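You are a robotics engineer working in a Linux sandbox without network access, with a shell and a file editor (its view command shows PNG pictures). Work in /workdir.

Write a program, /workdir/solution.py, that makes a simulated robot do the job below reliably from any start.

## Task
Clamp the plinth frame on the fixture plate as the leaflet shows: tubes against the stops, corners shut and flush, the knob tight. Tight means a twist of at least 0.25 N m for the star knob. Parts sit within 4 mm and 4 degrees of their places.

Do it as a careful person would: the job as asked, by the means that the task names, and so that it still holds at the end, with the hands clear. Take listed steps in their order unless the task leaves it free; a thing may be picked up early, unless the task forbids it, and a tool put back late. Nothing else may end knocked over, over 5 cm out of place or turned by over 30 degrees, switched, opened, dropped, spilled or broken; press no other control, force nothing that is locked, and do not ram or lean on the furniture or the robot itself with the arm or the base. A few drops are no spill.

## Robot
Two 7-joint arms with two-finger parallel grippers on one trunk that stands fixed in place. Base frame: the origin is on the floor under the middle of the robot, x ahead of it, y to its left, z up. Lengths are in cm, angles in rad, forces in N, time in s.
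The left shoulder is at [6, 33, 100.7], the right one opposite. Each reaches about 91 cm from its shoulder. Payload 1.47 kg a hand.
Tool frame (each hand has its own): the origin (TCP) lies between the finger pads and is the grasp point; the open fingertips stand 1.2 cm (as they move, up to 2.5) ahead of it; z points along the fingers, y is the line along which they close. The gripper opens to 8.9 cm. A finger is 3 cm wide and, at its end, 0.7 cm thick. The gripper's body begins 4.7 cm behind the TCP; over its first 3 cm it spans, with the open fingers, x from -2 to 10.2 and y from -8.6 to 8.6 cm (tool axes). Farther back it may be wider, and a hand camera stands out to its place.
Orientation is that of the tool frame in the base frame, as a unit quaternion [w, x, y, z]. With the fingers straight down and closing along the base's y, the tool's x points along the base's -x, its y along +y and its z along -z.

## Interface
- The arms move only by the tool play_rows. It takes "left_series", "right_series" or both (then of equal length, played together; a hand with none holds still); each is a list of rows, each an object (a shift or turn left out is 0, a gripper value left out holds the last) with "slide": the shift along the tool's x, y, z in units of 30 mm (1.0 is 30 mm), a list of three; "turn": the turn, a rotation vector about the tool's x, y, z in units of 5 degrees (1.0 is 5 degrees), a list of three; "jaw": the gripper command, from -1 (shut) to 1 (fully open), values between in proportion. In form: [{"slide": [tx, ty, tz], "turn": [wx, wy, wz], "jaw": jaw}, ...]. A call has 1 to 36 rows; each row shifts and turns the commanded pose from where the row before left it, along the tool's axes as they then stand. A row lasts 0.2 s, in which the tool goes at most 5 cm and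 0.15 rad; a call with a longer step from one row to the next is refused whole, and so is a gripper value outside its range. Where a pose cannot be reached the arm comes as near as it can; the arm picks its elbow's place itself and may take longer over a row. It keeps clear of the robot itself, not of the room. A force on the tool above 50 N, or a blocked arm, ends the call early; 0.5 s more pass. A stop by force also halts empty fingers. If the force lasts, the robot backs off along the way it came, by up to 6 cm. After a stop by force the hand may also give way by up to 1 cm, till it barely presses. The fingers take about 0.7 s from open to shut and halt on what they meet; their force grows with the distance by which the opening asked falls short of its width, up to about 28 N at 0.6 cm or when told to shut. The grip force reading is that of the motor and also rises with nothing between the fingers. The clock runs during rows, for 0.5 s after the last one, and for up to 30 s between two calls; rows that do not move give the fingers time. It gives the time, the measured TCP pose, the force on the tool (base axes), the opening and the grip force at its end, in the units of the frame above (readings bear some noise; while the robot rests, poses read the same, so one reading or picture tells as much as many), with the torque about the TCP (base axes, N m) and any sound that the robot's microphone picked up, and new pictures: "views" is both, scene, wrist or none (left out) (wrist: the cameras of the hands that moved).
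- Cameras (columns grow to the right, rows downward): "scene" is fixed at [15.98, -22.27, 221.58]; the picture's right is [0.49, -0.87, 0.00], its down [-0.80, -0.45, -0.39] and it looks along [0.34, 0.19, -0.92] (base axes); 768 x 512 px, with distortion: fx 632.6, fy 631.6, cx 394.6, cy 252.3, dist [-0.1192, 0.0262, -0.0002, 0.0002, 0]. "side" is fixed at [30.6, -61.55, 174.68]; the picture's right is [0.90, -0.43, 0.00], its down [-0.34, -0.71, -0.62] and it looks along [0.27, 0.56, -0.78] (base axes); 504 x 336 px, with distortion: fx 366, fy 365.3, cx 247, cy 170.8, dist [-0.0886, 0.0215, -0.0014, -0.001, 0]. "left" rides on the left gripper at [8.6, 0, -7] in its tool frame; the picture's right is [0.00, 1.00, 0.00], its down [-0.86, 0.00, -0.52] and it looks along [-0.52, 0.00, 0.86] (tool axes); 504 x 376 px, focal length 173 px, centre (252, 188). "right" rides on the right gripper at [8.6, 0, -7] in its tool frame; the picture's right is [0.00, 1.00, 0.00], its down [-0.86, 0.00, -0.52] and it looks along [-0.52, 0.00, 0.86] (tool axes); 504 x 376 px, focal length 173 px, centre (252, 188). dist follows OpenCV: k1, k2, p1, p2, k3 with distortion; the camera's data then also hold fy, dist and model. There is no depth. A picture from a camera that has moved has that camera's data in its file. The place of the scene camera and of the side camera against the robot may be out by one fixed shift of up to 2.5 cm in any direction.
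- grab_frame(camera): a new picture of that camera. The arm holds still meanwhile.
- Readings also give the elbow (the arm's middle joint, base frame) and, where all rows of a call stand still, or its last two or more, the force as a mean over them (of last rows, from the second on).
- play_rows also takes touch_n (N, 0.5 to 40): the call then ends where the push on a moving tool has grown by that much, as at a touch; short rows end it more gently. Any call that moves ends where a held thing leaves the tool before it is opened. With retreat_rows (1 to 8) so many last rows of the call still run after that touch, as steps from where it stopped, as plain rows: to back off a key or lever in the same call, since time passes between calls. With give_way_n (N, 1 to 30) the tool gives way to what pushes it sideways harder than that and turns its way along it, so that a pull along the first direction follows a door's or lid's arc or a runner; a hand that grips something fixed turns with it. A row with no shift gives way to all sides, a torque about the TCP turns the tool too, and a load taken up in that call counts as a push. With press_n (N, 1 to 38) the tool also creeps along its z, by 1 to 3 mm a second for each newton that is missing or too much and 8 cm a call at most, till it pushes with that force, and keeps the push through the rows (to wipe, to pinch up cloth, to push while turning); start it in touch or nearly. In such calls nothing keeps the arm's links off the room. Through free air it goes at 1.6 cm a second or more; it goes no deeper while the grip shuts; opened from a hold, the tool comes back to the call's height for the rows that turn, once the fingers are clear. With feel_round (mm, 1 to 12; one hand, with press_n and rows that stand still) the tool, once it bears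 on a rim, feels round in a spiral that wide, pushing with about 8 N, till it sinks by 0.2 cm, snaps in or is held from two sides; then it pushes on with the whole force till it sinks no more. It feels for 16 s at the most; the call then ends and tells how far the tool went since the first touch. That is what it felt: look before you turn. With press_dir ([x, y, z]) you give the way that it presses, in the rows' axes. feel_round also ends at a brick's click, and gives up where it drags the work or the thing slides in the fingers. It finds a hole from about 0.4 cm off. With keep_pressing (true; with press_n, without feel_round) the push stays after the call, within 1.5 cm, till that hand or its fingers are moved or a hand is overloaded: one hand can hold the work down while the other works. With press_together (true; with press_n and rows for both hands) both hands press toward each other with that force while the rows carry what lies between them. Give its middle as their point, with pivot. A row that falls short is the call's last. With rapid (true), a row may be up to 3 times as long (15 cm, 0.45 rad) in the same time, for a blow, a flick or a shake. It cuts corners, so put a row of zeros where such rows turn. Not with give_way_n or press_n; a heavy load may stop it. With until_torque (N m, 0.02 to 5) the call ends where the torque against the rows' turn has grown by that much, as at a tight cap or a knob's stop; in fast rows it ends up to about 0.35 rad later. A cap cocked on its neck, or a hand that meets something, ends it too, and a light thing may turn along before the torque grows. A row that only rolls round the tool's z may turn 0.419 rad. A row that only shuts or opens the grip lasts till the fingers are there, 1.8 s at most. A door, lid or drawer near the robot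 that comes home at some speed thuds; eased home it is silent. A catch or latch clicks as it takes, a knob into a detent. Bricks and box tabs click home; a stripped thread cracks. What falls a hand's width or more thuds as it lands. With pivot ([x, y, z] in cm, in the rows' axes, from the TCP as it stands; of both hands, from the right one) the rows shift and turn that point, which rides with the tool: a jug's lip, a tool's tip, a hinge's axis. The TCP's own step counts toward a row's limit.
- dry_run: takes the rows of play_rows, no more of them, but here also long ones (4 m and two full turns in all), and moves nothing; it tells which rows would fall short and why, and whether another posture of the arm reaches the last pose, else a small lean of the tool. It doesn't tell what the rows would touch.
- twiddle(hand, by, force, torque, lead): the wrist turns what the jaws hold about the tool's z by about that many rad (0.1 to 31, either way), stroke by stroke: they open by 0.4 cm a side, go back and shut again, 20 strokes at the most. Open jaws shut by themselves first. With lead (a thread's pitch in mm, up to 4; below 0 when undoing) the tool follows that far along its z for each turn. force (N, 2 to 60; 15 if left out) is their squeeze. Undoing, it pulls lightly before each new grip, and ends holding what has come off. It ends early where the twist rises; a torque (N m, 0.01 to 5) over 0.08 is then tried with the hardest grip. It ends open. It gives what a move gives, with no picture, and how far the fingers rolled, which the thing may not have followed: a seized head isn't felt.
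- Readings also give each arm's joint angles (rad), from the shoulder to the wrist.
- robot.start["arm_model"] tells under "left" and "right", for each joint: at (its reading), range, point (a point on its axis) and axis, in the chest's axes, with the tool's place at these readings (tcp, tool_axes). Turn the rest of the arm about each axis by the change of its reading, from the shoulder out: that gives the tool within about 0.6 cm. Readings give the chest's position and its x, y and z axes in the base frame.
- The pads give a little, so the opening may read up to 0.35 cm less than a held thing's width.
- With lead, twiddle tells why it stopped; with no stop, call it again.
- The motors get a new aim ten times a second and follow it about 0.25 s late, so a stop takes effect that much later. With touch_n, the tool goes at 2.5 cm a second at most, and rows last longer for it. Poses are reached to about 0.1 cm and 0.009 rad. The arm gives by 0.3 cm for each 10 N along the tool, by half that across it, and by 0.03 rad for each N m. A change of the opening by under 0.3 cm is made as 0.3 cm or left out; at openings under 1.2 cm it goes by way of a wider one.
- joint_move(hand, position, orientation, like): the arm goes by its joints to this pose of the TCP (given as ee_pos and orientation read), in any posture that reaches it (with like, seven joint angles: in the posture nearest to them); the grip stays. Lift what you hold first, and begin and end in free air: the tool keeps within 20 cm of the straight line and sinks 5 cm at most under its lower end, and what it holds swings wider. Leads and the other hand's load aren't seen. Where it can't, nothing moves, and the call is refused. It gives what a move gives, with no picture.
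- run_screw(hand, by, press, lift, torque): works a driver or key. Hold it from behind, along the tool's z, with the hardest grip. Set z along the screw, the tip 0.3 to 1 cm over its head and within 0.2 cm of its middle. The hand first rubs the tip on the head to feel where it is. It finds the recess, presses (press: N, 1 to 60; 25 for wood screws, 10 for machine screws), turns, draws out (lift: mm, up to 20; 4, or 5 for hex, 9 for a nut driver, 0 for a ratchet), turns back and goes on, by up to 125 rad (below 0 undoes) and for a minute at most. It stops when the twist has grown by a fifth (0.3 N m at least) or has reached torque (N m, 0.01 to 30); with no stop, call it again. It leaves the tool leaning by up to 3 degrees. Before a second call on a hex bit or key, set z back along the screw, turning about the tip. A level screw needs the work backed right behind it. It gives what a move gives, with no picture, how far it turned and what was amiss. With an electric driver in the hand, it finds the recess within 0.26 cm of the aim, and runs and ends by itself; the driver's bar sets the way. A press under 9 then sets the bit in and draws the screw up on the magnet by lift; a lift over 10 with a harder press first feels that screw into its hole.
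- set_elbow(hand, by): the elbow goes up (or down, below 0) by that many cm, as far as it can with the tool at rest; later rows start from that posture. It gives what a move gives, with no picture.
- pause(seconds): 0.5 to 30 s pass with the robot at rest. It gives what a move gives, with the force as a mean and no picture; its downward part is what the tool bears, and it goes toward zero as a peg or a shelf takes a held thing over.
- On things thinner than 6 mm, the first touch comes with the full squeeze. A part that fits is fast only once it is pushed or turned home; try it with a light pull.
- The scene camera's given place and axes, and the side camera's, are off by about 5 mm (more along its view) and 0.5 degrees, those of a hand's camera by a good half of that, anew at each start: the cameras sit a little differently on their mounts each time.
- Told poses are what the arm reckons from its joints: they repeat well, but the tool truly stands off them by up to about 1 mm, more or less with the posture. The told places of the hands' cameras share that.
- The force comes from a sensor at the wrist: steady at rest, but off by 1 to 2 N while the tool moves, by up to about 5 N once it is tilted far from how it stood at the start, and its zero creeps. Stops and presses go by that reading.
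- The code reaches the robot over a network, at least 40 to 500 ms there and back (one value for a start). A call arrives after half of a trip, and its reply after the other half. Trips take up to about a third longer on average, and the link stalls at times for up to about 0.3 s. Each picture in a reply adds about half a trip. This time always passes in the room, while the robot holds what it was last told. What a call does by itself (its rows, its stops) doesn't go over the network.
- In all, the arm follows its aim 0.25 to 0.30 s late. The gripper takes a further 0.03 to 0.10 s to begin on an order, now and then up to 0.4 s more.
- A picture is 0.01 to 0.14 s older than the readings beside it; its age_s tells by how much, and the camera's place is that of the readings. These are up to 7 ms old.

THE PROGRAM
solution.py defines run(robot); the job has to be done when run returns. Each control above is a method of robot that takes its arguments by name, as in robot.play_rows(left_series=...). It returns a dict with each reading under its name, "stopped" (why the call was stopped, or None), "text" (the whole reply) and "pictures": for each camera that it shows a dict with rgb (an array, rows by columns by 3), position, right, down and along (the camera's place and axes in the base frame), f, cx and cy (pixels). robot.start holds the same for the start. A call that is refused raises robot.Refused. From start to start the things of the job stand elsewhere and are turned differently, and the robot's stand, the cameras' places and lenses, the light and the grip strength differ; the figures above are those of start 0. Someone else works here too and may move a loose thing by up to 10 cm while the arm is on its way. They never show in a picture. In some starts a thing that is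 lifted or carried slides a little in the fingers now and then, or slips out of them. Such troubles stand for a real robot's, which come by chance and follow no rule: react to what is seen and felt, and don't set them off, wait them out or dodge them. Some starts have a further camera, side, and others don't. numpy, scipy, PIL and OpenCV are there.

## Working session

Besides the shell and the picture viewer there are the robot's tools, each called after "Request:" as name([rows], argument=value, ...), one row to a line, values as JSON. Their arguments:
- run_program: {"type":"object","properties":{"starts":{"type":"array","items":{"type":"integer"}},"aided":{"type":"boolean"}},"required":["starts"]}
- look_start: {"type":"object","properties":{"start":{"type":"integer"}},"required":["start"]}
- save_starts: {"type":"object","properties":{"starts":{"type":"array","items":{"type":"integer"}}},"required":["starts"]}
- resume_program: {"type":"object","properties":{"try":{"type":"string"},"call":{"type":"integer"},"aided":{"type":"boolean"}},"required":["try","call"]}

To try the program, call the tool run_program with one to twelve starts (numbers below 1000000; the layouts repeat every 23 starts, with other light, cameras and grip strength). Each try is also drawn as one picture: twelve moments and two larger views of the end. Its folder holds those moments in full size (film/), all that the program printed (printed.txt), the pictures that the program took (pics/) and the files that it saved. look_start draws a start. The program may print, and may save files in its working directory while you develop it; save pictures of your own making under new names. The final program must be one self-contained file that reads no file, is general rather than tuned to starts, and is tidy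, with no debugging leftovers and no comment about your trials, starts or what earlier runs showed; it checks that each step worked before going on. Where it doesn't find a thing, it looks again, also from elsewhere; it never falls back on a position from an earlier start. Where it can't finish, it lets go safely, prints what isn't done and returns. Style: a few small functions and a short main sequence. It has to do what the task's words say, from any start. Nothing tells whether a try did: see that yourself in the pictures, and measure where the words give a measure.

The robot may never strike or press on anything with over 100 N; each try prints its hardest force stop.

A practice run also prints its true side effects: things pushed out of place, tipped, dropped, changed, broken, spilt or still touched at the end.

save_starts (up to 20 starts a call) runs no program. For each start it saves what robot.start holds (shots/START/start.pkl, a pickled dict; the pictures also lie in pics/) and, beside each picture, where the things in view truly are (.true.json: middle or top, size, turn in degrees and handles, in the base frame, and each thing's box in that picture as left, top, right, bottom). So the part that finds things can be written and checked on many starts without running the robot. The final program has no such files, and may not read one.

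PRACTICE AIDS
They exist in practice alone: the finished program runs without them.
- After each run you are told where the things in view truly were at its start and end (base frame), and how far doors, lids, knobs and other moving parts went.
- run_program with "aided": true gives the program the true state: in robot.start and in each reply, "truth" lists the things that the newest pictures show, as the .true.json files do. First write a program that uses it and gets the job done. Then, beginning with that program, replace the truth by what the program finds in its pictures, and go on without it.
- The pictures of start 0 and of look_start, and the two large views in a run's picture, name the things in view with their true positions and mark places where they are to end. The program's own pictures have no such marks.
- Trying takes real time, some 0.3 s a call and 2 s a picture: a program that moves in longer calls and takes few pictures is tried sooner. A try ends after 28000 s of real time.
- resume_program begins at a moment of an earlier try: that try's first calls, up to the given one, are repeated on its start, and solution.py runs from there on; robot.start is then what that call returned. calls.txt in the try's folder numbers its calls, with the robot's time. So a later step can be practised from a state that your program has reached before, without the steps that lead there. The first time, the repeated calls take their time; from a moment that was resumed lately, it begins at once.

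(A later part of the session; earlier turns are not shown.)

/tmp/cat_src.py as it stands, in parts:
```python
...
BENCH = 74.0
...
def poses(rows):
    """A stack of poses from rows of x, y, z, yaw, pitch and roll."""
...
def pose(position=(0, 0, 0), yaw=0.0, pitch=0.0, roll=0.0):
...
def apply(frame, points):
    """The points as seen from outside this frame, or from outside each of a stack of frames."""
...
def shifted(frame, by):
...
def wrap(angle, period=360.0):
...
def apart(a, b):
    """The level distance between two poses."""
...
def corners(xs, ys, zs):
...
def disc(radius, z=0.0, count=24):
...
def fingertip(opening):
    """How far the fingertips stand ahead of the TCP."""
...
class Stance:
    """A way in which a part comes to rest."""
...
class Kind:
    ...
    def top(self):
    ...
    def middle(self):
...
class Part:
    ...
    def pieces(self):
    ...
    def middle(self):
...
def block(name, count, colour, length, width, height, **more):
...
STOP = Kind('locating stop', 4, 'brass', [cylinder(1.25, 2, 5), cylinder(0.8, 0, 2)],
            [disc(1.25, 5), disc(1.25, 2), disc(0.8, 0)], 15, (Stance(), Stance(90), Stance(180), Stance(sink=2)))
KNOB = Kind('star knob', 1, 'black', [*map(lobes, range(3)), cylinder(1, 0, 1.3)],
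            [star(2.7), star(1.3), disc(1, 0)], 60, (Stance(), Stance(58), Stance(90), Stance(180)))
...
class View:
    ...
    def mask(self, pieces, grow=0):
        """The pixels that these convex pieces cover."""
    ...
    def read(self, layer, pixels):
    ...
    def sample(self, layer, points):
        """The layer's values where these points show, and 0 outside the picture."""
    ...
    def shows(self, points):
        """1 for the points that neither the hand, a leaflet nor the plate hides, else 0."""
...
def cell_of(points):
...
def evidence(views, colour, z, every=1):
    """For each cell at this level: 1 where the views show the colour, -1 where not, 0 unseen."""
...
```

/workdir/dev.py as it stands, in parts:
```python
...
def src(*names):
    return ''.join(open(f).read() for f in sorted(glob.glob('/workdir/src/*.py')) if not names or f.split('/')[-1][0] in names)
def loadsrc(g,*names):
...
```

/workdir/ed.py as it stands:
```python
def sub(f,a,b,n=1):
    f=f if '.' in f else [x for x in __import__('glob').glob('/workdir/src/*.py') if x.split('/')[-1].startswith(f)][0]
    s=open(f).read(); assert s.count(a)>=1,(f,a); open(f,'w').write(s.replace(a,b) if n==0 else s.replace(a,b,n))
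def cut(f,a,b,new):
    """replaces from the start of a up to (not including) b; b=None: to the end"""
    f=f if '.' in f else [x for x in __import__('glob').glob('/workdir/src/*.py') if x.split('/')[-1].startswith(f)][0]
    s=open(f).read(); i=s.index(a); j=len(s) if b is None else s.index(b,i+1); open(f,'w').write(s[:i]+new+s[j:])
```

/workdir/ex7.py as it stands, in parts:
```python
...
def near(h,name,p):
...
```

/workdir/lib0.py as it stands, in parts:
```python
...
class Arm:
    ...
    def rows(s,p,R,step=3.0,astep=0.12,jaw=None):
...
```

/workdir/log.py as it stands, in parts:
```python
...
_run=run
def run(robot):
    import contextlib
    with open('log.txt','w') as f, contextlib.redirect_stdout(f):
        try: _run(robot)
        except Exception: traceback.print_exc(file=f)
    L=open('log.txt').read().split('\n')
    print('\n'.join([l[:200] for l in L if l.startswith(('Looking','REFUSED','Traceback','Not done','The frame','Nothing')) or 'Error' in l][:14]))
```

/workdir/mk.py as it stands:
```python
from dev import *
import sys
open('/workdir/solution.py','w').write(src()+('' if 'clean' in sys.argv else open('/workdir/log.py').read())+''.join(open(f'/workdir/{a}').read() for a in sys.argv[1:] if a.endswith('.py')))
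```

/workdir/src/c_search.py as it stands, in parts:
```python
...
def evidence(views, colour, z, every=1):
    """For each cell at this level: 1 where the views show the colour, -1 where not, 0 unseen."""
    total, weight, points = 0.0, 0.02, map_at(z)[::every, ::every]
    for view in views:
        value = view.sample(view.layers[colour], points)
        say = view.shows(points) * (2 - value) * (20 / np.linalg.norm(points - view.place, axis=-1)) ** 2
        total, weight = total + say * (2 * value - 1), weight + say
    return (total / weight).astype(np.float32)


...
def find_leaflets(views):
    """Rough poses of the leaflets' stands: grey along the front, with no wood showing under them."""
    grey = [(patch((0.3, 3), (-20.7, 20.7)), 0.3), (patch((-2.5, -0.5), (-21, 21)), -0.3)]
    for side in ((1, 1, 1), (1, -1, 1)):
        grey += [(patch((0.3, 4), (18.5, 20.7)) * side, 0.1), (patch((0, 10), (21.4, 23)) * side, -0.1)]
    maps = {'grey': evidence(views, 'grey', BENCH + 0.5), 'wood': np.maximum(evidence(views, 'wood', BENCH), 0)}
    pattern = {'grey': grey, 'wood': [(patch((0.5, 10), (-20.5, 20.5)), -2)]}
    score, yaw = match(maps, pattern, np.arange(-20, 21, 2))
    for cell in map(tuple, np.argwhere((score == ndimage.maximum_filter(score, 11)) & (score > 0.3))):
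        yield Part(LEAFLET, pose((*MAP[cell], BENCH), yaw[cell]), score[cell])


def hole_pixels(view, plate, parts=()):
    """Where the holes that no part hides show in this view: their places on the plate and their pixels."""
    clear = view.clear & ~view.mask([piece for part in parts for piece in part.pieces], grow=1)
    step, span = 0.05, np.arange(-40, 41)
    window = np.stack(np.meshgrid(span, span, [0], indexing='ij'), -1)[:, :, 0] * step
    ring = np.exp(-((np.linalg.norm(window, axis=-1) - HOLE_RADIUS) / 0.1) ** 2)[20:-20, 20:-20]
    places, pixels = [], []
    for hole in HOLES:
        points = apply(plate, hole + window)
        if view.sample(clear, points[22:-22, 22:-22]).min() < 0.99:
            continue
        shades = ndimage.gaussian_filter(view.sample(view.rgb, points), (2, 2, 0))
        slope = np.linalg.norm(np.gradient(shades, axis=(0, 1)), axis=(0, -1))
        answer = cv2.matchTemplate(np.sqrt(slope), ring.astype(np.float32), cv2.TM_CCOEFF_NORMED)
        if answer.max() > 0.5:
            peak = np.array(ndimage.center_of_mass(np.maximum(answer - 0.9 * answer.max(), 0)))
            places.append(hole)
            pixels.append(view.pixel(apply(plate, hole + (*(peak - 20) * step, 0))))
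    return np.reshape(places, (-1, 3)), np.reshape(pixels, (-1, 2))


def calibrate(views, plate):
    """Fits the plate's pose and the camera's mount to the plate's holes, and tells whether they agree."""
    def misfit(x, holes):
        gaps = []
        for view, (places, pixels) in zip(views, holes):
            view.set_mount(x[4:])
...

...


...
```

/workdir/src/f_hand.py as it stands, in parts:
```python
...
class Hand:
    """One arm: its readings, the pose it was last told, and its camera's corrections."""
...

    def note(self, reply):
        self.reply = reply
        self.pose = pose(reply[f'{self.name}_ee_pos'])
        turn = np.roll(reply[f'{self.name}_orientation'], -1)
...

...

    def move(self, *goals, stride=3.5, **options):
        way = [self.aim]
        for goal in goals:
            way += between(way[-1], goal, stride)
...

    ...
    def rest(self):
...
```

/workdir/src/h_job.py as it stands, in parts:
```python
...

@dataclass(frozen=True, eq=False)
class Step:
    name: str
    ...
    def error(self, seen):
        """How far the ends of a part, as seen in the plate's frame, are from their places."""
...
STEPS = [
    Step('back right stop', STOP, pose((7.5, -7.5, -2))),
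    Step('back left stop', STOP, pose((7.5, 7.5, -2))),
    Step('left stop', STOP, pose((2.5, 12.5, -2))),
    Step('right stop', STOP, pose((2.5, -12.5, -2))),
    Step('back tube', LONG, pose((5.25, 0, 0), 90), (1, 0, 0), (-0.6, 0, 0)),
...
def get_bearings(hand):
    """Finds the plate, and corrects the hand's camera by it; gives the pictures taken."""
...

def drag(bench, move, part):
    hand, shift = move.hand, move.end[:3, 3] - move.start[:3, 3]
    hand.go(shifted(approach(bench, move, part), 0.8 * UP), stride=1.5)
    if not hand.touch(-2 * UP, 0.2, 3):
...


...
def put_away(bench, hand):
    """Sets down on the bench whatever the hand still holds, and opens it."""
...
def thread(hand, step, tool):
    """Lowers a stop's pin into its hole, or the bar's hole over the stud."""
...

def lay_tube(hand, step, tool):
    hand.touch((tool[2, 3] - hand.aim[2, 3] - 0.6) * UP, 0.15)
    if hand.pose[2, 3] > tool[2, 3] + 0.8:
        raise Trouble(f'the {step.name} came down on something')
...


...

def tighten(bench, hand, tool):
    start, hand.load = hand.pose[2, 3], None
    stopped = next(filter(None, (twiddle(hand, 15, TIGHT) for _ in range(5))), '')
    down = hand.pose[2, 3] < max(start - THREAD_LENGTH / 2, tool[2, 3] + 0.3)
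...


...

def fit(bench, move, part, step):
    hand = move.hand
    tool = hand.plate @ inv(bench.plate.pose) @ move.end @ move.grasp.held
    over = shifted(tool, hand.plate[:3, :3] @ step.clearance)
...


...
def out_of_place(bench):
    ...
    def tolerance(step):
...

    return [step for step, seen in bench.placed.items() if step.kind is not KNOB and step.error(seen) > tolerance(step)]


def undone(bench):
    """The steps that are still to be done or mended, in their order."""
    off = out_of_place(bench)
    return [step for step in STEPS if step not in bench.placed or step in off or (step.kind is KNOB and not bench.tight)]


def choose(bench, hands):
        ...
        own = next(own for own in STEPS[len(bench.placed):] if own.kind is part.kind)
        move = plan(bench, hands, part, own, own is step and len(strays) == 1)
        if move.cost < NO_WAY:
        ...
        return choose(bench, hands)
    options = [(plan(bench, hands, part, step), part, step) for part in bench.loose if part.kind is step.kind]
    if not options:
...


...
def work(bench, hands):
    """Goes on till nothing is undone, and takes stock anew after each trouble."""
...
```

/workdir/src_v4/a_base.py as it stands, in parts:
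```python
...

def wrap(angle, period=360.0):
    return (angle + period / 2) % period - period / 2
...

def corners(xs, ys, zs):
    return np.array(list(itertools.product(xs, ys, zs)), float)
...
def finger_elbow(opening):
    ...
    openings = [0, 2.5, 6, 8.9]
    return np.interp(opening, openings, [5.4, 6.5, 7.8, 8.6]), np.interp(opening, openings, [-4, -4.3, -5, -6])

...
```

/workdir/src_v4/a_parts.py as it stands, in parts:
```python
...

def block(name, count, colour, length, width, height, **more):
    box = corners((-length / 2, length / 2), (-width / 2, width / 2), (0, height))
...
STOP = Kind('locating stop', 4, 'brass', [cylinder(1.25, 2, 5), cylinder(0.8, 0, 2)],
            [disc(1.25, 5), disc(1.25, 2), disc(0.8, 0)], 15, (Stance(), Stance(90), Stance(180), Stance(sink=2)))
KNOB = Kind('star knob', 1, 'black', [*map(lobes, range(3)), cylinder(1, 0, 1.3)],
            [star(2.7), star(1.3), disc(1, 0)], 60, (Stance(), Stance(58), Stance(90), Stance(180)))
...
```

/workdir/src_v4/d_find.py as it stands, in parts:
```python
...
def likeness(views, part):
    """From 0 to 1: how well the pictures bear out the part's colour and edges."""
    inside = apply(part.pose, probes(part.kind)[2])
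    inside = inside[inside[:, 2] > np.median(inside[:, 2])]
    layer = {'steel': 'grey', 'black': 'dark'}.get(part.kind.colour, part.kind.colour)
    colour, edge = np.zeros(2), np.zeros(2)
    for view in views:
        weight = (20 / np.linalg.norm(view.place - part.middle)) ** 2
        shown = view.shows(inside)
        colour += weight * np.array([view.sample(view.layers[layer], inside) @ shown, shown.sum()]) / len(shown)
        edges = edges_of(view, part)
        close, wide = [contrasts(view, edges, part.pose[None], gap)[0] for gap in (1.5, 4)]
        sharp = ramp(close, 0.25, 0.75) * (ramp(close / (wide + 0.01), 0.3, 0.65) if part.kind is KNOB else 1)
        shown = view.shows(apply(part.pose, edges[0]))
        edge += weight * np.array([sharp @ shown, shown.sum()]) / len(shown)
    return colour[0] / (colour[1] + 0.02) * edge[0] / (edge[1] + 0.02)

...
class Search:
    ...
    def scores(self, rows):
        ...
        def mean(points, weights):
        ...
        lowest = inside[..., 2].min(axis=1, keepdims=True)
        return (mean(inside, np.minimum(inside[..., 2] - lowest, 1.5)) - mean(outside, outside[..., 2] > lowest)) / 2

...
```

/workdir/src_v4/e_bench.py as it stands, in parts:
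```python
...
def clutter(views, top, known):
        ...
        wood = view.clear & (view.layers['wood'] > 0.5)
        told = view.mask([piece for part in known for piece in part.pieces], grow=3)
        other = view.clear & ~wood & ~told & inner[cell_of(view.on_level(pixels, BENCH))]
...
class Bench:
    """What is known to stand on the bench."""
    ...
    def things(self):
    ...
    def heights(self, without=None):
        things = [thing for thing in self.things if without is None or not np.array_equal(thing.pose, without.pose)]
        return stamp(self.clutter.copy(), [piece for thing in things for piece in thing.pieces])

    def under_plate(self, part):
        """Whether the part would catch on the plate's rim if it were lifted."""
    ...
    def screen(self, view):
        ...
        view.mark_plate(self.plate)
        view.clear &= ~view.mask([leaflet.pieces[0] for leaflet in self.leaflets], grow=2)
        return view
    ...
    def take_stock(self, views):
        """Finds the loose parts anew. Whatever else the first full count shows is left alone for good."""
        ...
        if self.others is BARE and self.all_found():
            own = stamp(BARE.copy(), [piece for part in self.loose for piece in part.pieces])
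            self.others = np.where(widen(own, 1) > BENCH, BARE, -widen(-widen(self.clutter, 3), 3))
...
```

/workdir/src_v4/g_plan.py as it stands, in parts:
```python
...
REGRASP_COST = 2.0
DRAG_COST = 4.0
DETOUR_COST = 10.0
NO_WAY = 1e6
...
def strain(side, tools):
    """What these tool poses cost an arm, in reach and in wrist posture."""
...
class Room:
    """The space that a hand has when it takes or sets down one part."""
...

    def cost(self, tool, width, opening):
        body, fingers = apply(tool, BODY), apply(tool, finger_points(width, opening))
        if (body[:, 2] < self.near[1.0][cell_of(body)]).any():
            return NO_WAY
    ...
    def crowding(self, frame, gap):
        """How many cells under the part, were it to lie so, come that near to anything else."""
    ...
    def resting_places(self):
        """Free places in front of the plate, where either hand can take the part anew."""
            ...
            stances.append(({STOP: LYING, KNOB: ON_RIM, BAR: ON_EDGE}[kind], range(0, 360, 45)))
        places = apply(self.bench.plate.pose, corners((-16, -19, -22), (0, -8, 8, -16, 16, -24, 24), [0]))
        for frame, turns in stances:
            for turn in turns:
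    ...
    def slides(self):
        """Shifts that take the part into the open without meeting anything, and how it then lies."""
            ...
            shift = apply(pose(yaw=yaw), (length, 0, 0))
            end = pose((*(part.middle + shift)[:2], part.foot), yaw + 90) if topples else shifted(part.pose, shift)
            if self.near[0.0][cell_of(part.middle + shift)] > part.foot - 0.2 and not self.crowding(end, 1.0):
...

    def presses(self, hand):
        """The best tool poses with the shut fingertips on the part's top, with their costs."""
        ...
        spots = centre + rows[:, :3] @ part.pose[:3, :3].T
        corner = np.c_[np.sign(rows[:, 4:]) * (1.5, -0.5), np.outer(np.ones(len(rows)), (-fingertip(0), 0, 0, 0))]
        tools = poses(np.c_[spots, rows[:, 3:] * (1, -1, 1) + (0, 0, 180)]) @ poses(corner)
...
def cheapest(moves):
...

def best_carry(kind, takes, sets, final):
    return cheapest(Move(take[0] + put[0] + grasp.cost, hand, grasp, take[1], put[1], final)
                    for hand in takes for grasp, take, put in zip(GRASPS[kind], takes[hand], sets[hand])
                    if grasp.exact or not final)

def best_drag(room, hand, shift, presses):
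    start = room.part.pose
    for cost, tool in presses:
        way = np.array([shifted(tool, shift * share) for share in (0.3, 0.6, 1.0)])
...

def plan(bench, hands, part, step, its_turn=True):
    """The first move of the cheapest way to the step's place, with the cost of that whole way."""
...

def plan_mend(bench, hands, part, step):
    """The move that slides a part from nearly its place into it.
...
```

```bash
cd /workdir; python3 - <<'E'
from ed import *
cut('a_base',"def wrap(","def corners(","")
s=open('log.py').read()
s=s.replace("_N=[0];","def wrap(angle, period=360.0): return (angle + period / 2) % period - period / 2\ndef apart(a, b): return np.linalg.norm(a[:2, 3] - b[:2, 3])\n_N=[0];",1); open('log.py','w').write(s)
sub('a_base',"    return np.interp(opening, openings, [5.4, 6.5, 7.8, 8.6]), np.interp(opening, openings, [-4, -4.3, -5, -6])",
"    return [np.interp(opening, openings, values) for values in ((5.4, 6.5, 7.8, 8.6), (-4, -4.3, -5, -6))]")
sub('a_parts',"""            [disc(1.25, 5), disc(1.25, 2), disc(0.8, 0)], 15, (Stance(), Stance(90), Stance(180), Stance(sink=2)))""",
"""            [disc(1.25, 5), disc(1.25, 2), disc(0.8, 0)], 15,
            (Stance(), Stance(90), Stance(180), Stance(sink=2)))""")
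sub('c_search','''"""Fits the plate's pose and the camera's mount to the plate's holes, and tells whether they agree."""''','''"""Fits the plate's pose and the camera's mount to the holes, and tells whether they agree."""''')
sub('c_search',"""    maps = {'grey': evidence(views, 'grey', BENCH + 0.5), 'wood': np.maximum(evidence(views, 'wood', BENCH), 0)}""",
"""    maps = {'grey': evidence(views, 'grey', BENCH + 0.5),
            'wood': np.maximum(evidence(views, 'wood', BENCH), 0)}""")
sub('d_find',"""        colour += weight * np.array([view.sample(view.layers[layer], inside) @ shown, shown.sum()]) / len(shown)
""","""        colour += weight * tally(view.sample(view.layers[layer], inside), view.shows(inside))
""")
sub('d_find',"        shown = view.shows(inside)\n","")
sub('d_find',"""        shown = view.shows(apply(part.pose, edges[0]))
        edge += weight * np.array([sharp @ shown, shown.sum()]) / len(shown)
""","""        edge += weight * tally(sharp, view.shows(apply(part.pose, edges[0])))
""")
sub('d_find','''    """From 0 to 1: how well the pictures bear out the part's colour and edges."""
''','''    """From 0 to 1: how well the pictures bear out the part's colour and edges."""
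    def tally(values, shown):
        return np.array([values @ shown, shown.sum()]) / len(shown)

''')
sub('d_find',"""        return (mean(inside, np.minimum(inside[..., 2] - lowest, 1.5)) - mean(outside, outside[..., 2] > lowest)) / 2""",
"""        filled = mean(inside, np.minimum(inside[..., 2] - lowest, 1.5))
        return (filled - mean(outside, outside[..., 2] > lowest)) / 2""")
sub('e_bench',"""        things = [thing for thing in self.things if without is None or not np.array_equal(thing.pose, without.pose)]
""","""        things = [thing for thing in self.things
                  if without is None or not np.array_equal(thing.pose, without.pose)]
""")
sub('e_bench',"""        for view in views:
            view.layers[kind.colour][view.mask([piece for part in known for piece in part.pieces], grow=1)] = 0.5
""","""        for view in views:
            view.layers[kind.colour][view.mask(pieces_of(known), grow=1)] = 0.5
""")
sub('e_bench',"view.mask([piece for part in known for piece in part.pieces], grow=3)","view.mask(pieces_of(known), grow=3)")
sub('e_bench',"[piece for thing in things for piece in thing.pieces]","pieces_of(things)")
sub('e_bench',"[piece for part in self.loose for piece in part.pieces]","pieces_of(self.loose)")
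sub('e_bench',"view.mask([leaflet.pieces[0] for leaflet in self.leaflets], grow=2)","view.mask(pieces_of(self.leaflets), grow=2)")
sub('c_search',"view.mask([piece for part in parts for piece in part.pieces], grow=1)","view.mask(pieces_of(parts), grow=1)")
sub('a_parts',"def block(","def pieces_of(parts):\n    return [piece for part in parts for piece in part.pieces]\n\n\ndef block(")
sub('f_hand','''    def note(self, reply):
''','''    def note(self, reply):
        """Takes in the readings of a reply; gives the reason if its call was stopped."""
''')
sub('f_hand','''    def move(self, *goals, stride=3.5, **options):
''','''    def move(self, *goals, stride=3.5, **options):
        """Goes straight from goal to goal; gives the reason if it was stopped."""
''')
sub('g_plan','''    def cost(self, tool, width, opening):
''','''    def cost(self, tool, width, opening):
        """What it costs that the hand, at this pose, comes near other things."""
''')
sub('g_plan',"""        places = apply(self.bench.plate.pose, corners((-16, -19, -22), (0, -8, 8, -16, 16, -24, 24), [0]))
""","""        places = apply(self.bench.plate.pose, corners((-16, -19, -22), (0, -8, 8, -16, 16, -24, 24), [0]))
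""")
cut('g_plan',"            end = pose((*(part.middle + shift)[:2]","    def presses(",'''            middle = part.middle + shift
            end = pose((*middle[:2], part.foot), yaw + 90) if topples else shifted(part.pose, shift)
            if self.near[0.0][cell_of(middle)] > part.foot - 0.2 and not self.crowding(end, 1.0):
                crowd = [self.crowding(shifted(part.pose, shift * k / 4), 0.25) for k in range(5)]
                if crowd == sorted(crowd, reverse=True):
                    yield shift, end

''')
cut('g_plan',"        corner = np.c_[np.sign","@dataclass\nclass Move",'''        from_tip = np.zeros_like(rows)
        from_tip[:, :2], from_tip[:, 2] = np.sign(rows[:, 4:]) * (1.5, -0.5), -fingertip(0)
        tools = poses(np.c_[spots, rows[:, 3:] * (1, -1, 1) + (0, 0, 180)]) @ poses(from_tip)
        costs = strain(hand.side, tools) + abs(rows) @ (0.3, 1.5, 1.5, 0, 0, 0.15)
        options = ((costs[k] + self.cost(tools[k], 0, 0), tools[k])
                   for k in np.argsort(costs) if costs[k] < NO_WAY)
        return sorted(itertools.islice((option for option in options if option[0] < NO_WAY), 30), key=first)


''')
sub('g_plan','''def best_carry(kind, takes, sets, final):
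''','''def best_carry(kind, takes, sets, final):
    """The cheapest move with one grasp that serves both to take the part and to set it down."""
''')
sub('g_plan','''def best_drag(room, hand, shift, presses):
''','''def best_drag(room, hand, shift, presses):
    """The move with the first of these presses that has room all along the shift."""
''')
cut('g_plan',"def plan(","def plan_mend(",'''class Planner:
    """Weighs the ways of bringing one part to a step's place."""

    def __init__(self, bench, hands, part, step):
        self.bench, self.hands, self.part, self.room = bench, hands, part, Room(bench, part)
        self.takes = self.holds(part.pose)
        self.sets = self.holds(bench.plate.pose @ step.place, step.clearance)
        self.rests = self.holds(next(self.room.resting_places(), part.pose), 0)

    def holds(self, frame, clearance=None):
        return {hand: self.room.holds(hand, frame, clearance) for hand in self.hands}

    def with_onward(self, move, frame, extra):
        """The move, charged with what is left to do once the part lies so."""
        if move.cost < NO_WAY:
            kind, there = self.part.kind, self.holds(frame)
            move.cost += extra + min(
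                best_carry(kind, there, self.sets, True).cost,
                best_carry(kind, there, self.rests, False).cost + DETOUR_COST,
                best_carry(kind, there, there, False).cost / 2 + DETOUR_COST * (3 - frame[2, 2]))
        return move

    def regrasps(self):
        for spot in self.room.resting_places():
            move = best_carry(self.part.kind, self.takes, self.holds(spot, 0), False)
            yield self.with_onward(move, spot, REGRASP_COST)

    def drags(self):
        presses = {hand: self.room.presses(hand) for hand in self.hands}
        for shift, end in self.room.slides():
            move = cheapest(best_drag(self.room, hand, shift, presses[hand]) for hand in self.hands)
            yield self.with_onward(move, end, DRAG_COST + DETOUR_COST * self.part.astray)

    def first_move(self, its_turn=True):
        """The first move of the cheapest way, with the cost of that whole way."""
        part, moves = self.part, []
        can_take = best_carry(part.kind, self.takes, self.takes, False).cost < NO_WAY
        if can_take and not self.bench.under_plate(part):
            if its_turn and not part.leaning:
                moves.append(best_carry(part.kind, self.takes, self.sets, True))
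            if cheapest(moves).cost > REGRASP_COST + 2:
                moves += self.regrasps()
        would_topple = part.kind is STOP and abs(part.pose[2, 2]) > 0.9
        if cheapest(moves).cost > DRAG_COST + 4 and not would_topple:
            moves += self.drags()
        return cheapest(moves)


''')
sub('h_job',"move = plan(bench, hands, part, own, own is step and len(strays) == 1)","move = Planner(bench, hands, part, own).first_move(own is step and len(strays) == 1)")
sub('h_job',"    options = [(plan(bench, hands, part, step), part, step) for part in bench.loose if part.kind is step.kind]",
"    options = [(Planner(bench, hands, part, step).first_move(), part, step)\n               for part in bench.loose if part.kind is step.kind]")
sub('h_job',"    return [step for step, seen in bench.placed.items() if step.kind is not KNOB and step.error(seen) > tolerance(step)]",
"    return [step for step, seen in bench.placed.items()\n            if step.kind is not KNOB and step.error(seen) > tolerance(step)]")
sub('h_job',"    return [step for step in STEPS if step not in bench.placed or step in off or (step.kind is KNOB and not bench.tight)]",
"    return [step for step in STEPS\n            if step not in bench.placed or step in off or (step.kind is KNOB and not bench.tight)]")
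sub('h_job',"def drag(bench, move, part):\n",'def drag(bench, move, part):\n    """Slides a part into the open with the shut fingertips on its top."""\n')
sub('h_job',"def tighten(bench, hand, tool):\n",'def tighten(bench, hand, tool):\n    """Turns the knob till the twist rises; that counts only if it has come down its thread."""\n')
sub('h_job',"def fit(bench, move, part, step):\n",'def fit(bench, move, part, step):\n    """Fetches a part and puts it in its place."""\n')
sub('h_job',"def lay_tube(hand, step, tool):\n",'def lay_tube(hand, step, tool):\n    """Lowers a tube onto the plate, and pushes it home."""\n')
cut('h_job',"def run(robot):",None,'''def finish(hands, bench):
    """Clears the hands away, and tells what is left undone."""
    for hand in hands:
        with contextlib.suppress(Trouble, hand.robot.Refused):
            put_away(bench, hand)
            hand.rest()
    left = ', '.join(step.name for step in undone(bench))
    print(f'Not done: {left}.' if left else 'The frame is clamped.')


def run(robot):
    hands = [Hand(robot, 'left'), Hand(robot, 'right')]
    try:
        views = [view for hand in hands for view in get_bearings(hand)]
    except (Trouble, robot.Refused) as trouble:
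        print(f'Nothing is done, since {trouble}.')
        return
    bench = Bench(hands[0].plate)
    bench.take_stock(views)
    work(bench, hands)
    finish(bench, hands)
''')
sub('h_job',"def finish(hands, bench):","def finish(bench, hands):")
E
python3 mk.py; awk 'length>110 {print FILENAME":"FNR": "length}' src/*.py | tr '\n' ' '; cat t_plan.py | head -50
```

```text
src/g_plan.py:151: 111 """plans the whole job on saved detections, assuming that each move works"""
from dev import *
import sys
loadsrc(globals())
K={k.name:k for k in PARTS+(RACK,LEAFLET)}
class H:
    def __init__(s,n): s.name=n; s.side=1 if n=='left' else -1
hands=[H('left'),H('right')]
def load(name):
    D=pickle.load(open('v/det/'+name.replace('/','_')+'.pkl','rb')); b=Bench(D['plate']); P=lambda p:Part(K[p[0]],p[1],p[2])
    b.leaflets=[P(p) for p in D['fix'] if p[0]=='leaflet']; b.racks=[P(p) for p in D['fix'] if p[0]=='rack']; b.loose=[P(p) for p in D['loose']]; b.clutter=D['clutter']; b.top=D['top']
    b.placed={STEPS[i]:Part(STEPS[i].kind,p) for i,p in D['placed']}
    return b
def desc(c):
    a,e=c.start@c.grasp.pose,c.end@c.grasp.held
    return '%s w%.1f %s t%.0f>%.0f'%(c.hand.name[0],c.grasp.width,np.round(a[:3,3]).astype(int).tolist(),angles_of(a)[1],angles_of(e)[1])
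def sim(name,b):
    t0=time.time(); line=[]
    for it in range(26):
        if not undone(b): break
        try: c,p,st=choose(b,hands)
        except Trouble as t: line.append(str(t)); break
        if c.cost>=NO_WAY: line.append(f'NO WAY {p.kind.name} {p.middle.round(1)} up{p.pose[2,2]:.1f}'); break
        mend=st in b.placed
        if c.cost>6.5 or not c.final or mend: line.append(f"{'MEND' if mend else 'fit' if c.final else 'STAGE' if c.grasp.width else 'DRAG'} {p.kind.name[:3]} up{p.pose[2,2]:.1f} c{c.cost:.0f} {desc(c)}".replace(', ',','))
        if c.final:
            if not mend: b.loose.remove(p)
            b.placed[st]=Part(st.kind,st.place); b.tight=st.kind is KNOB
        elif c.grasp.width: p.pose=[s for s in Room(b,p).resting_places() if np.linalg.norm(apply(s,p.kind.middle)-apply(c.end,p.kind.middle))<0.1 and abs(s[:3,2]-c.end[:3,2]).max()<0.01][0]
        else: p.pose=min(Room(b,p).slides(),key=lambda s:np.linalg.norm(s[0]-(c.end-c.start)[:3,3]))[1]
    else: line.append('ENDLESS')
    print(name,'%.0fs'%(time.time()-t0),' | '.join(line),flush=True)
if __name__=='__main__':
    import os
    for n in sys.argv[1:]:
        if os.path.exists('v/det/'+n.replace('/','_')+'.pkl'): sim(n,load(n))
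```

```bash
cd /workdir; export OMP_NUM_THREADS=1 OPENBLAS_NUM_THREADS=1; sed -i "s#glob.glob('/workdir/src/\*.py')#glob.glob(__import__('os').environ.get('SRC','/workdir/src')+'/*.py')#" dev.py
N="L1 L9 L13 L14 L16 L17 L22 $(ls v/det | grep '^016' | head -4 | sed 's/.pkl//; s/_/\//' | tr '\n' ' ')"; (SRC=/workdir/src_v4 timeout 550 python3 t_plan.py $N | sed 's/ [0-9]*s / /' > /tmp/old.txt &  timeout 550 python3 t_plan.py $N | sed 's/ [0-9]*s / /' > /tmp/new.txt; wait); wc -l /tmp/old.txt /tmp/new.txt; diff /tmp/old.txt /tmp/new.txt && echo same; head -3 /tmp/new.txt | cut -c1-200
```

```text
  11 /tmp/old.txt
  11 /tmp/new.txt
  22 total
same
L1 DRAG sho up1.0 c6 l w0.0 [82,33,79] t30>30 | DRAG sta up1.0 c4 r w0.0 [52,-11,79] t-0>-0
L9 DRAG sho up1.0 c8 l w0.0 [90,34,79] t50>50
L13 STAGE loc up0.0 c11 r w5.0 [77,-34,78] t12>-3 | STAGE loc up0.0 c20 r w5.3 [88,-22,77] t40>40 | fit loc up0.0 c7 r w2.5 [43,6,77] t45>-45 | STAGE sho up1.0 c4 l w2.0 [78,34,77] t10>10
```

```bash
cd /workdir; python3 mk.py
```

```text
(no output)
```

Request:
run_program(starts=[100,101,102,103,104,105,106,107], aided=true)

```text
start 100: the program ran to its end; ended at 1012 s after 387 calls; force stops 0; side effects: none; picture: runs/027_start100/film.png
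truly, at the start (base frame, cm): locating stop middle [69.2, -20.7, 76.9], turned -90.0 degrees; locating stop middle [70.3, -14.7, 76.5], turned -166.0 degrees; locating stop middle [77.8, -31.6, 76.5], turned -1.0 degrees; locating stop middle [81.8, -26.8, 76.5], turned 65.0 degrees; long tube middle [53.6, 24.3, 75.0], turned -171.0 degrees; short tube middle [60.5, 40.5, 75.0], turned -2.0 degrees; short tube middle [84.7, 37.7, 75.0], turned 125.0 degrees; long tube middle [58.2, 31.9, 75.0], turned 6.0 degrees; clamp bar middle [59.6, -13.4, 74.6], turned 134.0 degrees; star knob middle [45.3, -18.1, 75.3], turned 3.0 degrees; square stop rack middle [72.0, -23.5, 75.2], turned -90.0 degrees
truly, at the end (base frame, cm): locating stop middle [69.0, -1.5, 78.5], turned -74.0 degrees; locating stop middle [69.0, 13.5, 78.5], turned -135.0 degrees; locating stop middle [64.0, -6.5, 78.5], turned -8.0 degrees; locating stop middle [64.0, 18.5, 78.5], turned 104.0 degrees; long tube middle [56.5, 5.9, 79.0], turned 90.0 degrees; short tube middle [61.6, 16.3, 79.0], turned 0.0 degrees; short tube middle [61.6, -4.3, 79.0], turned -180.0 degrees; long tube middle [66.8, 6.0, 79.0], turned -90.0 degrees; clamp bar middle [61.4, 6.1, 80.6], turned 90.0 degrees; star knob middle [61.5, 6.0, 82.5], turned 7.0 degrees; ball handle middle [61.5, 47.0, 76.5], turned -90.0 degrees; push cap middle [55.5, 47.5, 74.8], turned -90.0 degrees; angle stop middle [68.5, 46.0, 76.5], turned -90.0 degrees; bending lever middle [60.7, 53.5, 76.2], turned 0.0 degrees; tall stop middle [73.5, 46.0, 77.3], turned -90.0 degrees; short stop rack middle [71.0, 46.0, 75.0], turned -90.0 degrees
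Looking again, since the clamp bar is no longer where it was.
The frame is clamped.

start 101: the program ran to its end; ended at 1251 s after 494 calls; force stops 0; side effects: none; picture: runs/027_start101/film.png
truly, at the start (base frame, cm): locating stop middle [67.4, -22.7, 76.9], turned -76.0 degrees; locating stop middle [73.3, -11.8, 76.5], turned -13.0 degrees; locating stop middle [68.8, -28.1, 76.9], turned -76.0 degrees; locating stop middle [90.4, -19.3, 76.5], turned 177.0 degrees; long tube middle [62.2, 24.4, 75.0], turned 5.0 degrees; short tube middle [57.5, 38.2, 75.0], turned 91.0 degrees; short tube middle [92.9, 32.6, 75.0], turned -35.0 degrees; long tube middle [59.2, 31.1, 75.0], turned -2.0 degrees; clamp bar middle [53.1, -12.7, 74.6], turned 74.0 degrees; star knob middle [53.8, -24.7, 75.3], turned 18.0 degrees
truly, at the end (base frame, cm): locating stop middle [69.0, -1.5, 78.5], turned -53.0 degrees; locating stop middle [64.0, 18.5, 78.5], turned 69.0 degrees; locating stop middle [69.0, 13.5, 78.5], turned -45.0 degrees; long tube middle [62.2, 24.4, 75.0], turned 5.0 degrees; short tube middle [57.5, 38.2, 75.0], turned 91.0 degrees; short tube middle [92.9, 32.6, 75.0], turned -35.0 degrees; long tube middle [59.2, 31.1, 75.0], turned -2.0 degrees; clamp bar middle [53.1, -12.7, 74.6], turned 74.0 degrees; star knob middle [53.8, -24.7, 75.3], turned 18.0 degrees; ball handle middle [61.5, 47.0, 76.5], turned -90.0 degrees; push cap middle [55.5, 47.5, 74.8], turned -90.0 degrees; angle stop middle [68.5, 46.0, 76.5], turned -90.0 degrees; bending lever middle [60.7, 53.5, 76.2], turned 0.0 degrees; tall stop middle [73.5, 46.0, 77.3], turned -90.0 degrees; short stop rack middle [71.0, 46.0, 75.0], turned -90.0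 degrees; square stop rack middle [70.7, -24.8, 75.2], turned -75.0 degrees
Looking again, since the right hand stopped short (the held thing left the tool).
Looking again, since the locating stop cannot be reached.
Looking again, since the locating stop cannot be reached.
Looking again, since the locating stop cannot be reached.
Looking again, since the locating stop cannot be reached.
Looking again, since the locating stop cannot be reached.
Looking again, since the locating stop cannot be reached.
Looking again, since the locating stop cannot be reached.
Looking again, since the locating stop cannot be reached.
Looking again, since the locating stop cannot be reached.
Looking again, since the locating stop cannot be reached.
Looking again, since the locating stop cannot be reached.
Looking again, since the locating stop cannot be reached.
Looking again, since the locating stop cannot be reached.

start 102: the program ran to its end; ended at 1015 s after 385 calls; force stops 0; side effects: none; picture: runs/027_start102/film.png
truly, at the start (base frame, cm): locating stop middle [72.4, -11.4, 76.5], turned 7.0 degrees; locating stop middle [83.9, -19.1, 76.5], turned 21.0 degrees; locating stop middle [62.7, -26.2, 76.5], turned -106.0 degrees; locating stop middle [76.7, -34.2, 75.2], turned 180.0 degrees; long tube middle [47.5, 25.2, 75.0], turned -177.0 degrees; short tube middle [44.7, 40.1, 75.0], turned 9.0 degrees; short tube middle [76.9, 40.6, 75.0], turned -4.0 degrees; long tube middle [65.9, 32.4, 75.0], turned 5.0 degrees; clamp bar middle [58.2, -13.4, 74.6], turned -64.0 degrees; star knob middle [45.7, -13.0, 75.3], turned -169.0 degrees
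truly, at the end (base frame, cm): locating stop middle [69.0, 13.5, 78.5], turned 93.0 degrees; locating stop middle [64.0, 18.5, 78.5], turned 29.0 degrees; locating stop middle [69.0, -1.5, 78.5], turned -78.0 degrees; locating stop middle [64.0, -6.5, 78.5], turned 169.0 degrees; long tube middle [56.5, 6.0, 79.0], turned 90.0 degrees; short tube middle [61.6, 16.3, 79.0], turned 0.0 degrees; short tube middle [61.6, -4.3, 79.0], turned 0.0 degrees; long tube middle [66.8, 6.0, 79.0], turned -90.0 degrees; clamp bar middle [61.6, 5.9, 80.6], turned -90.0 degrees; star knob middle [61.5, 6.0, 82.5], turned -176.0 degrees; ball handle middle [61.5, 47.0, 76.5], turned -90.0 degrees; push cap middle [55.5, 47.5, 74.8], turned -90.0 degrees; angle stop middle [68.5, 46.0, 76.5], turned -90.0 degrees; bending lever middle [60.7, 53.5, 76.2], turned 0.0 degrees; tall stop middle [73.5, 46.0, 77.3], turned -90.0 degrees; short stop rack middle [71.0, 46.0, 75.0], turned -90.0 degrees
The frame is clamped.

start 103: the program ran to its end; ended at 892 s after 310 calls; force stops 0; side effects: none; picture: runs/027_start103/film.png
truly, at the start (base frame, cm): locating stop middle [74.5, -8.7, 75.2], turned -26.0 degrees; locating stop middle [85.3, -20.3, 76.5], turned -135.0 degrees; locating stop middle [67.5, -30.1, 76.5], turned 45.0 degrees; locating stop middle [84.1, -28.5, 76.5], turned -143.0 degrees; long tube middle [41.2, 18.7, 75.0], turned -138.0 degrees; short tube middle [54.7, 40.4, 75.0], turned 12.0 degrees; short tube middle [73.0, 35.7, 75.0], turned 2.0 degrees; long tube middle [65.2, 27.8, 75.0], turned -22.0 degrees; clamp bar middle [54.6, -12.3, 74.6], turned -112.0 degrees; star knob middle [53.5, -23.7, 75.3], turned -8.0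 degrees
truly, at the end (base frame, cm): locating stop middle [64.0, -6.5, 78.5], turned -76.0 degrees; locating stop middle [64.0, 18.5, 78.5], turned -111.0 degrees; locating stop middle [69.0, -1.5, 78.5], turned 77.0 degrees; locating stop middle [69.0, 13.5, 78.5], turned -115.0 degrees; long tube middle [56.5, 6.1, 79.0], turned -90.0 degrees; short tube middle [61.6, 16.2, 79.0], turned 0.0 degrees; short tube middle [61.6, -4.3, 79.0], turned 0.0 degrees; long tube middle [66.8, 5.9, 79.0], turned -90.0 degrees; clamp bar middle [61.6, 6.1, 80.6], turned -90.0 degrees; star knob middle [61.5, 6.0, 82.5], turned -2.0 degrees; ball handle middle [61.5, 47.0, 76.5], turned -90.0 degrees; push cap middle [55.5, 47.5, 74.8], turned -90.0 degrees; angle stop middle [68.5, 46.0, 76.5], turned -90.0 degrees; bending lever middle [60.7, 53.5, 76.2], turned 0.0 degrees; tall stop middle [73.5, 46.0, 77.3], turned -90.0 degrees; short stop rack middle [71.0, 46.0, 75.0], turned -90.0 degrees
The frame is clamped.

start 104: the program ran to its end; ended at 829 s after 307 calls; force stops 0; side effects: none; picture: runs/027_start104/film.png
truly, at the start (base frame, cm): locating stop middle [67.6, -12.9, 76.9], turned -93.0 degrees; locating stop middle [73.2, -13.2, 76.9], turned -93.0 degrees; locating stop middle [68.6, -33.9, 76.5], turned 6.0 degrees; locating stop middle [71.9, -24.6, 76.5], turned -128.0 degrees; long tube middle [54.1, 26.7, 75.0], turned -173.0 degrees; short tube middle [46.0, 35.3, 75.0], turned -99.0 degrees; short tube middle [82.4, 33.6, 75.0], turned -109.0 degrees; long tube middle [65.0, 32.0, 75.0], turned 0.0 degrees; clamp bar middle [44.8, -7.3, 74.6], turned 174.0 degrees; star knob middle [60.4, -27.1, 75.3],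 turned -177.0 degrees; push cap middle [55.5, 47.5, 74.8], turned -90.0 degrees; ball handle middle [61.5, 47.0, 76.5], turned -90.0 degrees
truly, at the end (base frame, cm): locating stop middle [64.0, -6.5, 78.5], turned -63.0 degrees; locating stop middle [69.0, -1.5, 78.5], turned -79.0 degrees; locating stop middle [64.0, 18.5, 78.5], turned 48.0 degrees; locating stop middle [69.0, 13.5, 78.5], turned -102.0 degrees; long tube middle [66.8, 6.1, 79.0], turned 90.0 degrees; short tube middle [61.6, 16.3, 79.0], turned 180.0 degrees; short tube middle [61.6, -4.3, 79.0], turned -180.0 degrees; long tube middle [56.5, 5.9, 79.0], turned -90.0 degrees; clamp bar middle [61.5, 6.0, 80.6], turned -90.0 degrees; star knob middle [61.5, 6.0, 82.5], turned -176.0 degrees; ball handle middle [61.5, 47.0, 76.5], turned -90.0 degrees; push cap middle [55.5, 47.5, 74.8], turned -90.0 degrees; angle stop middle [68.5, 46.0, 76.5], turned -90.0 degrees; bending lever middle [60.7, 53.5, 76.2], turned 0.0 degrees; tall stop middle [73.5, 46.0, 77.3], turned -90.0 degrees; short stop rack middle [71.0, 46.0, 75.0], turned -90.0 degrees
The frame is clamped.

start 105: the program ran to its end; ended at 1210 s after 437 calls; force stops 0; side effects: none; picture: runs/027_start105/film.png
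truly, at the start (base frame, cm): locating stop middle [74.6, -22.1, 76.9], turned -88.0 degrees; locating stop middle [88.0, -20.7, 75.3], turned 91.0 degrees; locating stop middle [69.2, -18.8, 76.5], turned 89.0 degrees; locating stop middle [77.4, -34.4, 75.3], turned 177.0 degrees; long tube middle [60.2, 26.9, 75.0], turned 7.0 degrees; short tube middle [51.5, 40.0, 75.0], turned 164.0 degrees; short tube middle [77.8, 33.2, 75.0], turned -125.0 degrees; long tube middle [57.0, 32.6, 75.0], turned 2.0 degrees; clamp bar middle [45.5, -22.6, 74.6], turned -146.0 degrees; star knob middle [61.6, -25.7, 75.3], turned -64.0 degrees; push cap middle [55.5, 47.5, 74.8], turned -90.0 degrees; ball handle middle [61.5, 47.0, 76.5], turned -90.0 degrees
truly, at the end (base frame, cm): locating stop middle [69.0, -1.5, 78.5], turned -69.0 degrees; locating stop middle [64.0, -6.5, 78.5], turned 80.0 degrees; locating stop middle [69.0, 13.5, 78.5], turned 101.0 degrees; locating stop middle [64.0, 18.5, 78.5], turned -146.0 degrees; long tube middle [56.5, 6.0, 79.0], turned -90.0 degrees; short tube middle [61.6, 16.3, 79.0], turned 180.0 degrees; short tube middle [61.6, -4.3, 79.0], turned 0.0 degrees; long tube middle [66.8, 6.0, 79.0], turned -90.0 degrees; clamp bar middle [61.6, 5.9, 80.6], turned -90.0 degrees; star knob middle [61.5, 6.0, 82.5], turned -56.0 degrees; ball handle middle [61.5, 47.0, 76.5], turned -90.0 degrees; push cap middle [55.5, 47.5, 74.8], turned -90.0 degrees; angle stop middle [68.5, 46.0, 76.5], turned -90.0 degrees; bending lever middle [60.7, 53.5, 76.2], turned 0.0 degrees; tall stop middle [73.5, 46.0, 77.3], turned -90.0 degrees; short stop rack middle [71.0, 46.0, 75.0], turned -90.0 degrees
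Looking again, since the locating stop is no longer where it was.
The frame is clamped.

start 106: the program ran to its end; ended at 1189 s after 430 calls; force stops 0; side effects: none; picture: runs/027_start106/film.png
truly, at the start (base frame, cm): locating stop middle [72.6, -13.4, 76.5], turned -24.0 degrees; locating stop middle [74.8, -20.7, 76.9], turned -90.0 degrees; locating stop middle [66.5, -31.7, 76.5], turned 135.0 degrees; locating stop middle [81.1, -27.3, 75.2], turned 102.0 degrees; long tube middle [56.4, 24.5, 75.0], turned -171.0 degrees; short tube middle [44.2, 36.5, 75.0], turned 50.0 degrees; short tube middle [68.0, 35.9, 75.0], turned 12.0 degrees; long tube middle [71.5, 30.8, 75.0], turned -2.0 degrees; clamp bar middle [84.7, -25.5, 74.6], turned -172.0 degrees; star knob middle [60.4, -21.1, 75.3], turned -162.0 degrees; push cap middle [55.5, 47.5, 74.8], turned -90.0 degrees
truly, at the end (base frame, cm): locating stop middle [69.0, -1.5, 78.5], turned -9.0 degrees; locating stop middle [64.0, 18.5, 78.5], turned -53.0 degrees; locating stop middle [69.0, 13.5, 78.5], turned 164.0 degrees; locating stop middle [64.0, -6.5, 78.5], turned 132.0 degrees; long tube middle [56.4, 6.0, 79.0], turned 90.0 degrees; short tube middle [61.6, -4.3, 79.0], turned 0.0 degrees; short tube middle [61.6, 16.3, 79.0], turned 0.0 degrees; long tube middle [66.8, 5.9, 79.0], turned -90.0 degrees; clamp bar middle [61.5, 6.0, 80.6], turned 90.0 degrees; star knob middle [61.5, 6.0, 82.5], turned -167.0 degrees; ball handle middle [61.5, 47.0, 76.5], turned -90.0 degrees; push cap middle [55.5, 47.5, 74.8], turned -90.0 degrees; angle stop middle [68.5, 46.0, 76.5], turned -90.0 degrees; bending lever middle [60.7, 53.5, 76.2], turned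 0.0 degrees; tall stop middle [73.5, 46.0, 77.3], turned -90.0 degrees; short stop rack middle [71.0, 46.0, 75.0], turned -90.0 degrees
Looking again, since the fingers missed the clamp bar.
Looking again, since the right hand stopped short (the held thing left the tool).
Looking again, since the right hand stopped short (the held thing left the tool).
Looking again, since the right hand stopped short (the held thing left the tool).
The frame is clamped.

start 107: the program ran to its end; ended at 750 s after 277 calls; force stops 0; side effects: none; picture: runs/027_start107/film.png
truly, at the start (base frame, cm): locating stop middle [60.8, -14.8, 76.5], turned 179.0 degrees; locating stop middle [80.4, -23.8, 76.5], turned -31.0 degrees; locating stop middle [68.6, -32.9, 76.5], turned 100.0 degrees; locating stop middle [80.4, -33.9, 76.5], turned 132.0 degrees; long tube middle [62.0, 25.6, 75.0], turned -4.0 degrees; short tube middle [54.8, 37.6, 75.0], turned 32.0 degrees; short tube middle [68.7, 38.9, 75.0], turned 19.0 degrees; long tube middle [66.6, 31.8, 75.0], turned 1.0 degrees; clamp bar middle [63.1, -28.1, 74.6], turned -8.0 degrees; star knob middle [54.8, -23.9, 75.3], turned -82.0 degrees
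truly, at the end (base frame, cm): locating stop middle [69.0, -1.5, 78.5], turned -169.0 degrees; locating stop middle [64.0, 18.5, 78.5], turned 2.0 degrees; locating stop middle [64.0, -6.5, 78.5], turned 124.0 degrees; locating stop middle [69.0, 13.5, 78.5], turned 166.0 degrees; long tube middle [56.5, 6.0, 79.0], turned -90.0 degrees; short tube middle [61.6, 16.3, 79.0], turned 0.0 degrees; short tube middle [61.6, -4.3, 79.0], turned 0.0 degrees; long tube middle [66.8, 6.0, 79.0], turned -90.0 degrees; clamp bar middle [61.5, 5.9, 80.6], turned -90.0 degrees; star knob middle [61.5, 6.0, 82.5], turned -115.0 degrees; ball handle middle [61.5, 47.0, 76.5], turned -90.0 degrees; push cap middle [55.5, 47.5, 74.8], turned -90.0 degrees; angle stop middle [68.5, 46.0, 76.5], turned -90.0 degrees; bending lever middle [60.7, 53.5, 76.2], turned 0.0 degrees; tall stop middle [73.5, 46.0, 77.3], turned -90.0 degrees; short stop rack middle [71.0, 46.0, 75.0], turned -90.0 degrees
The frame is clamped.
```

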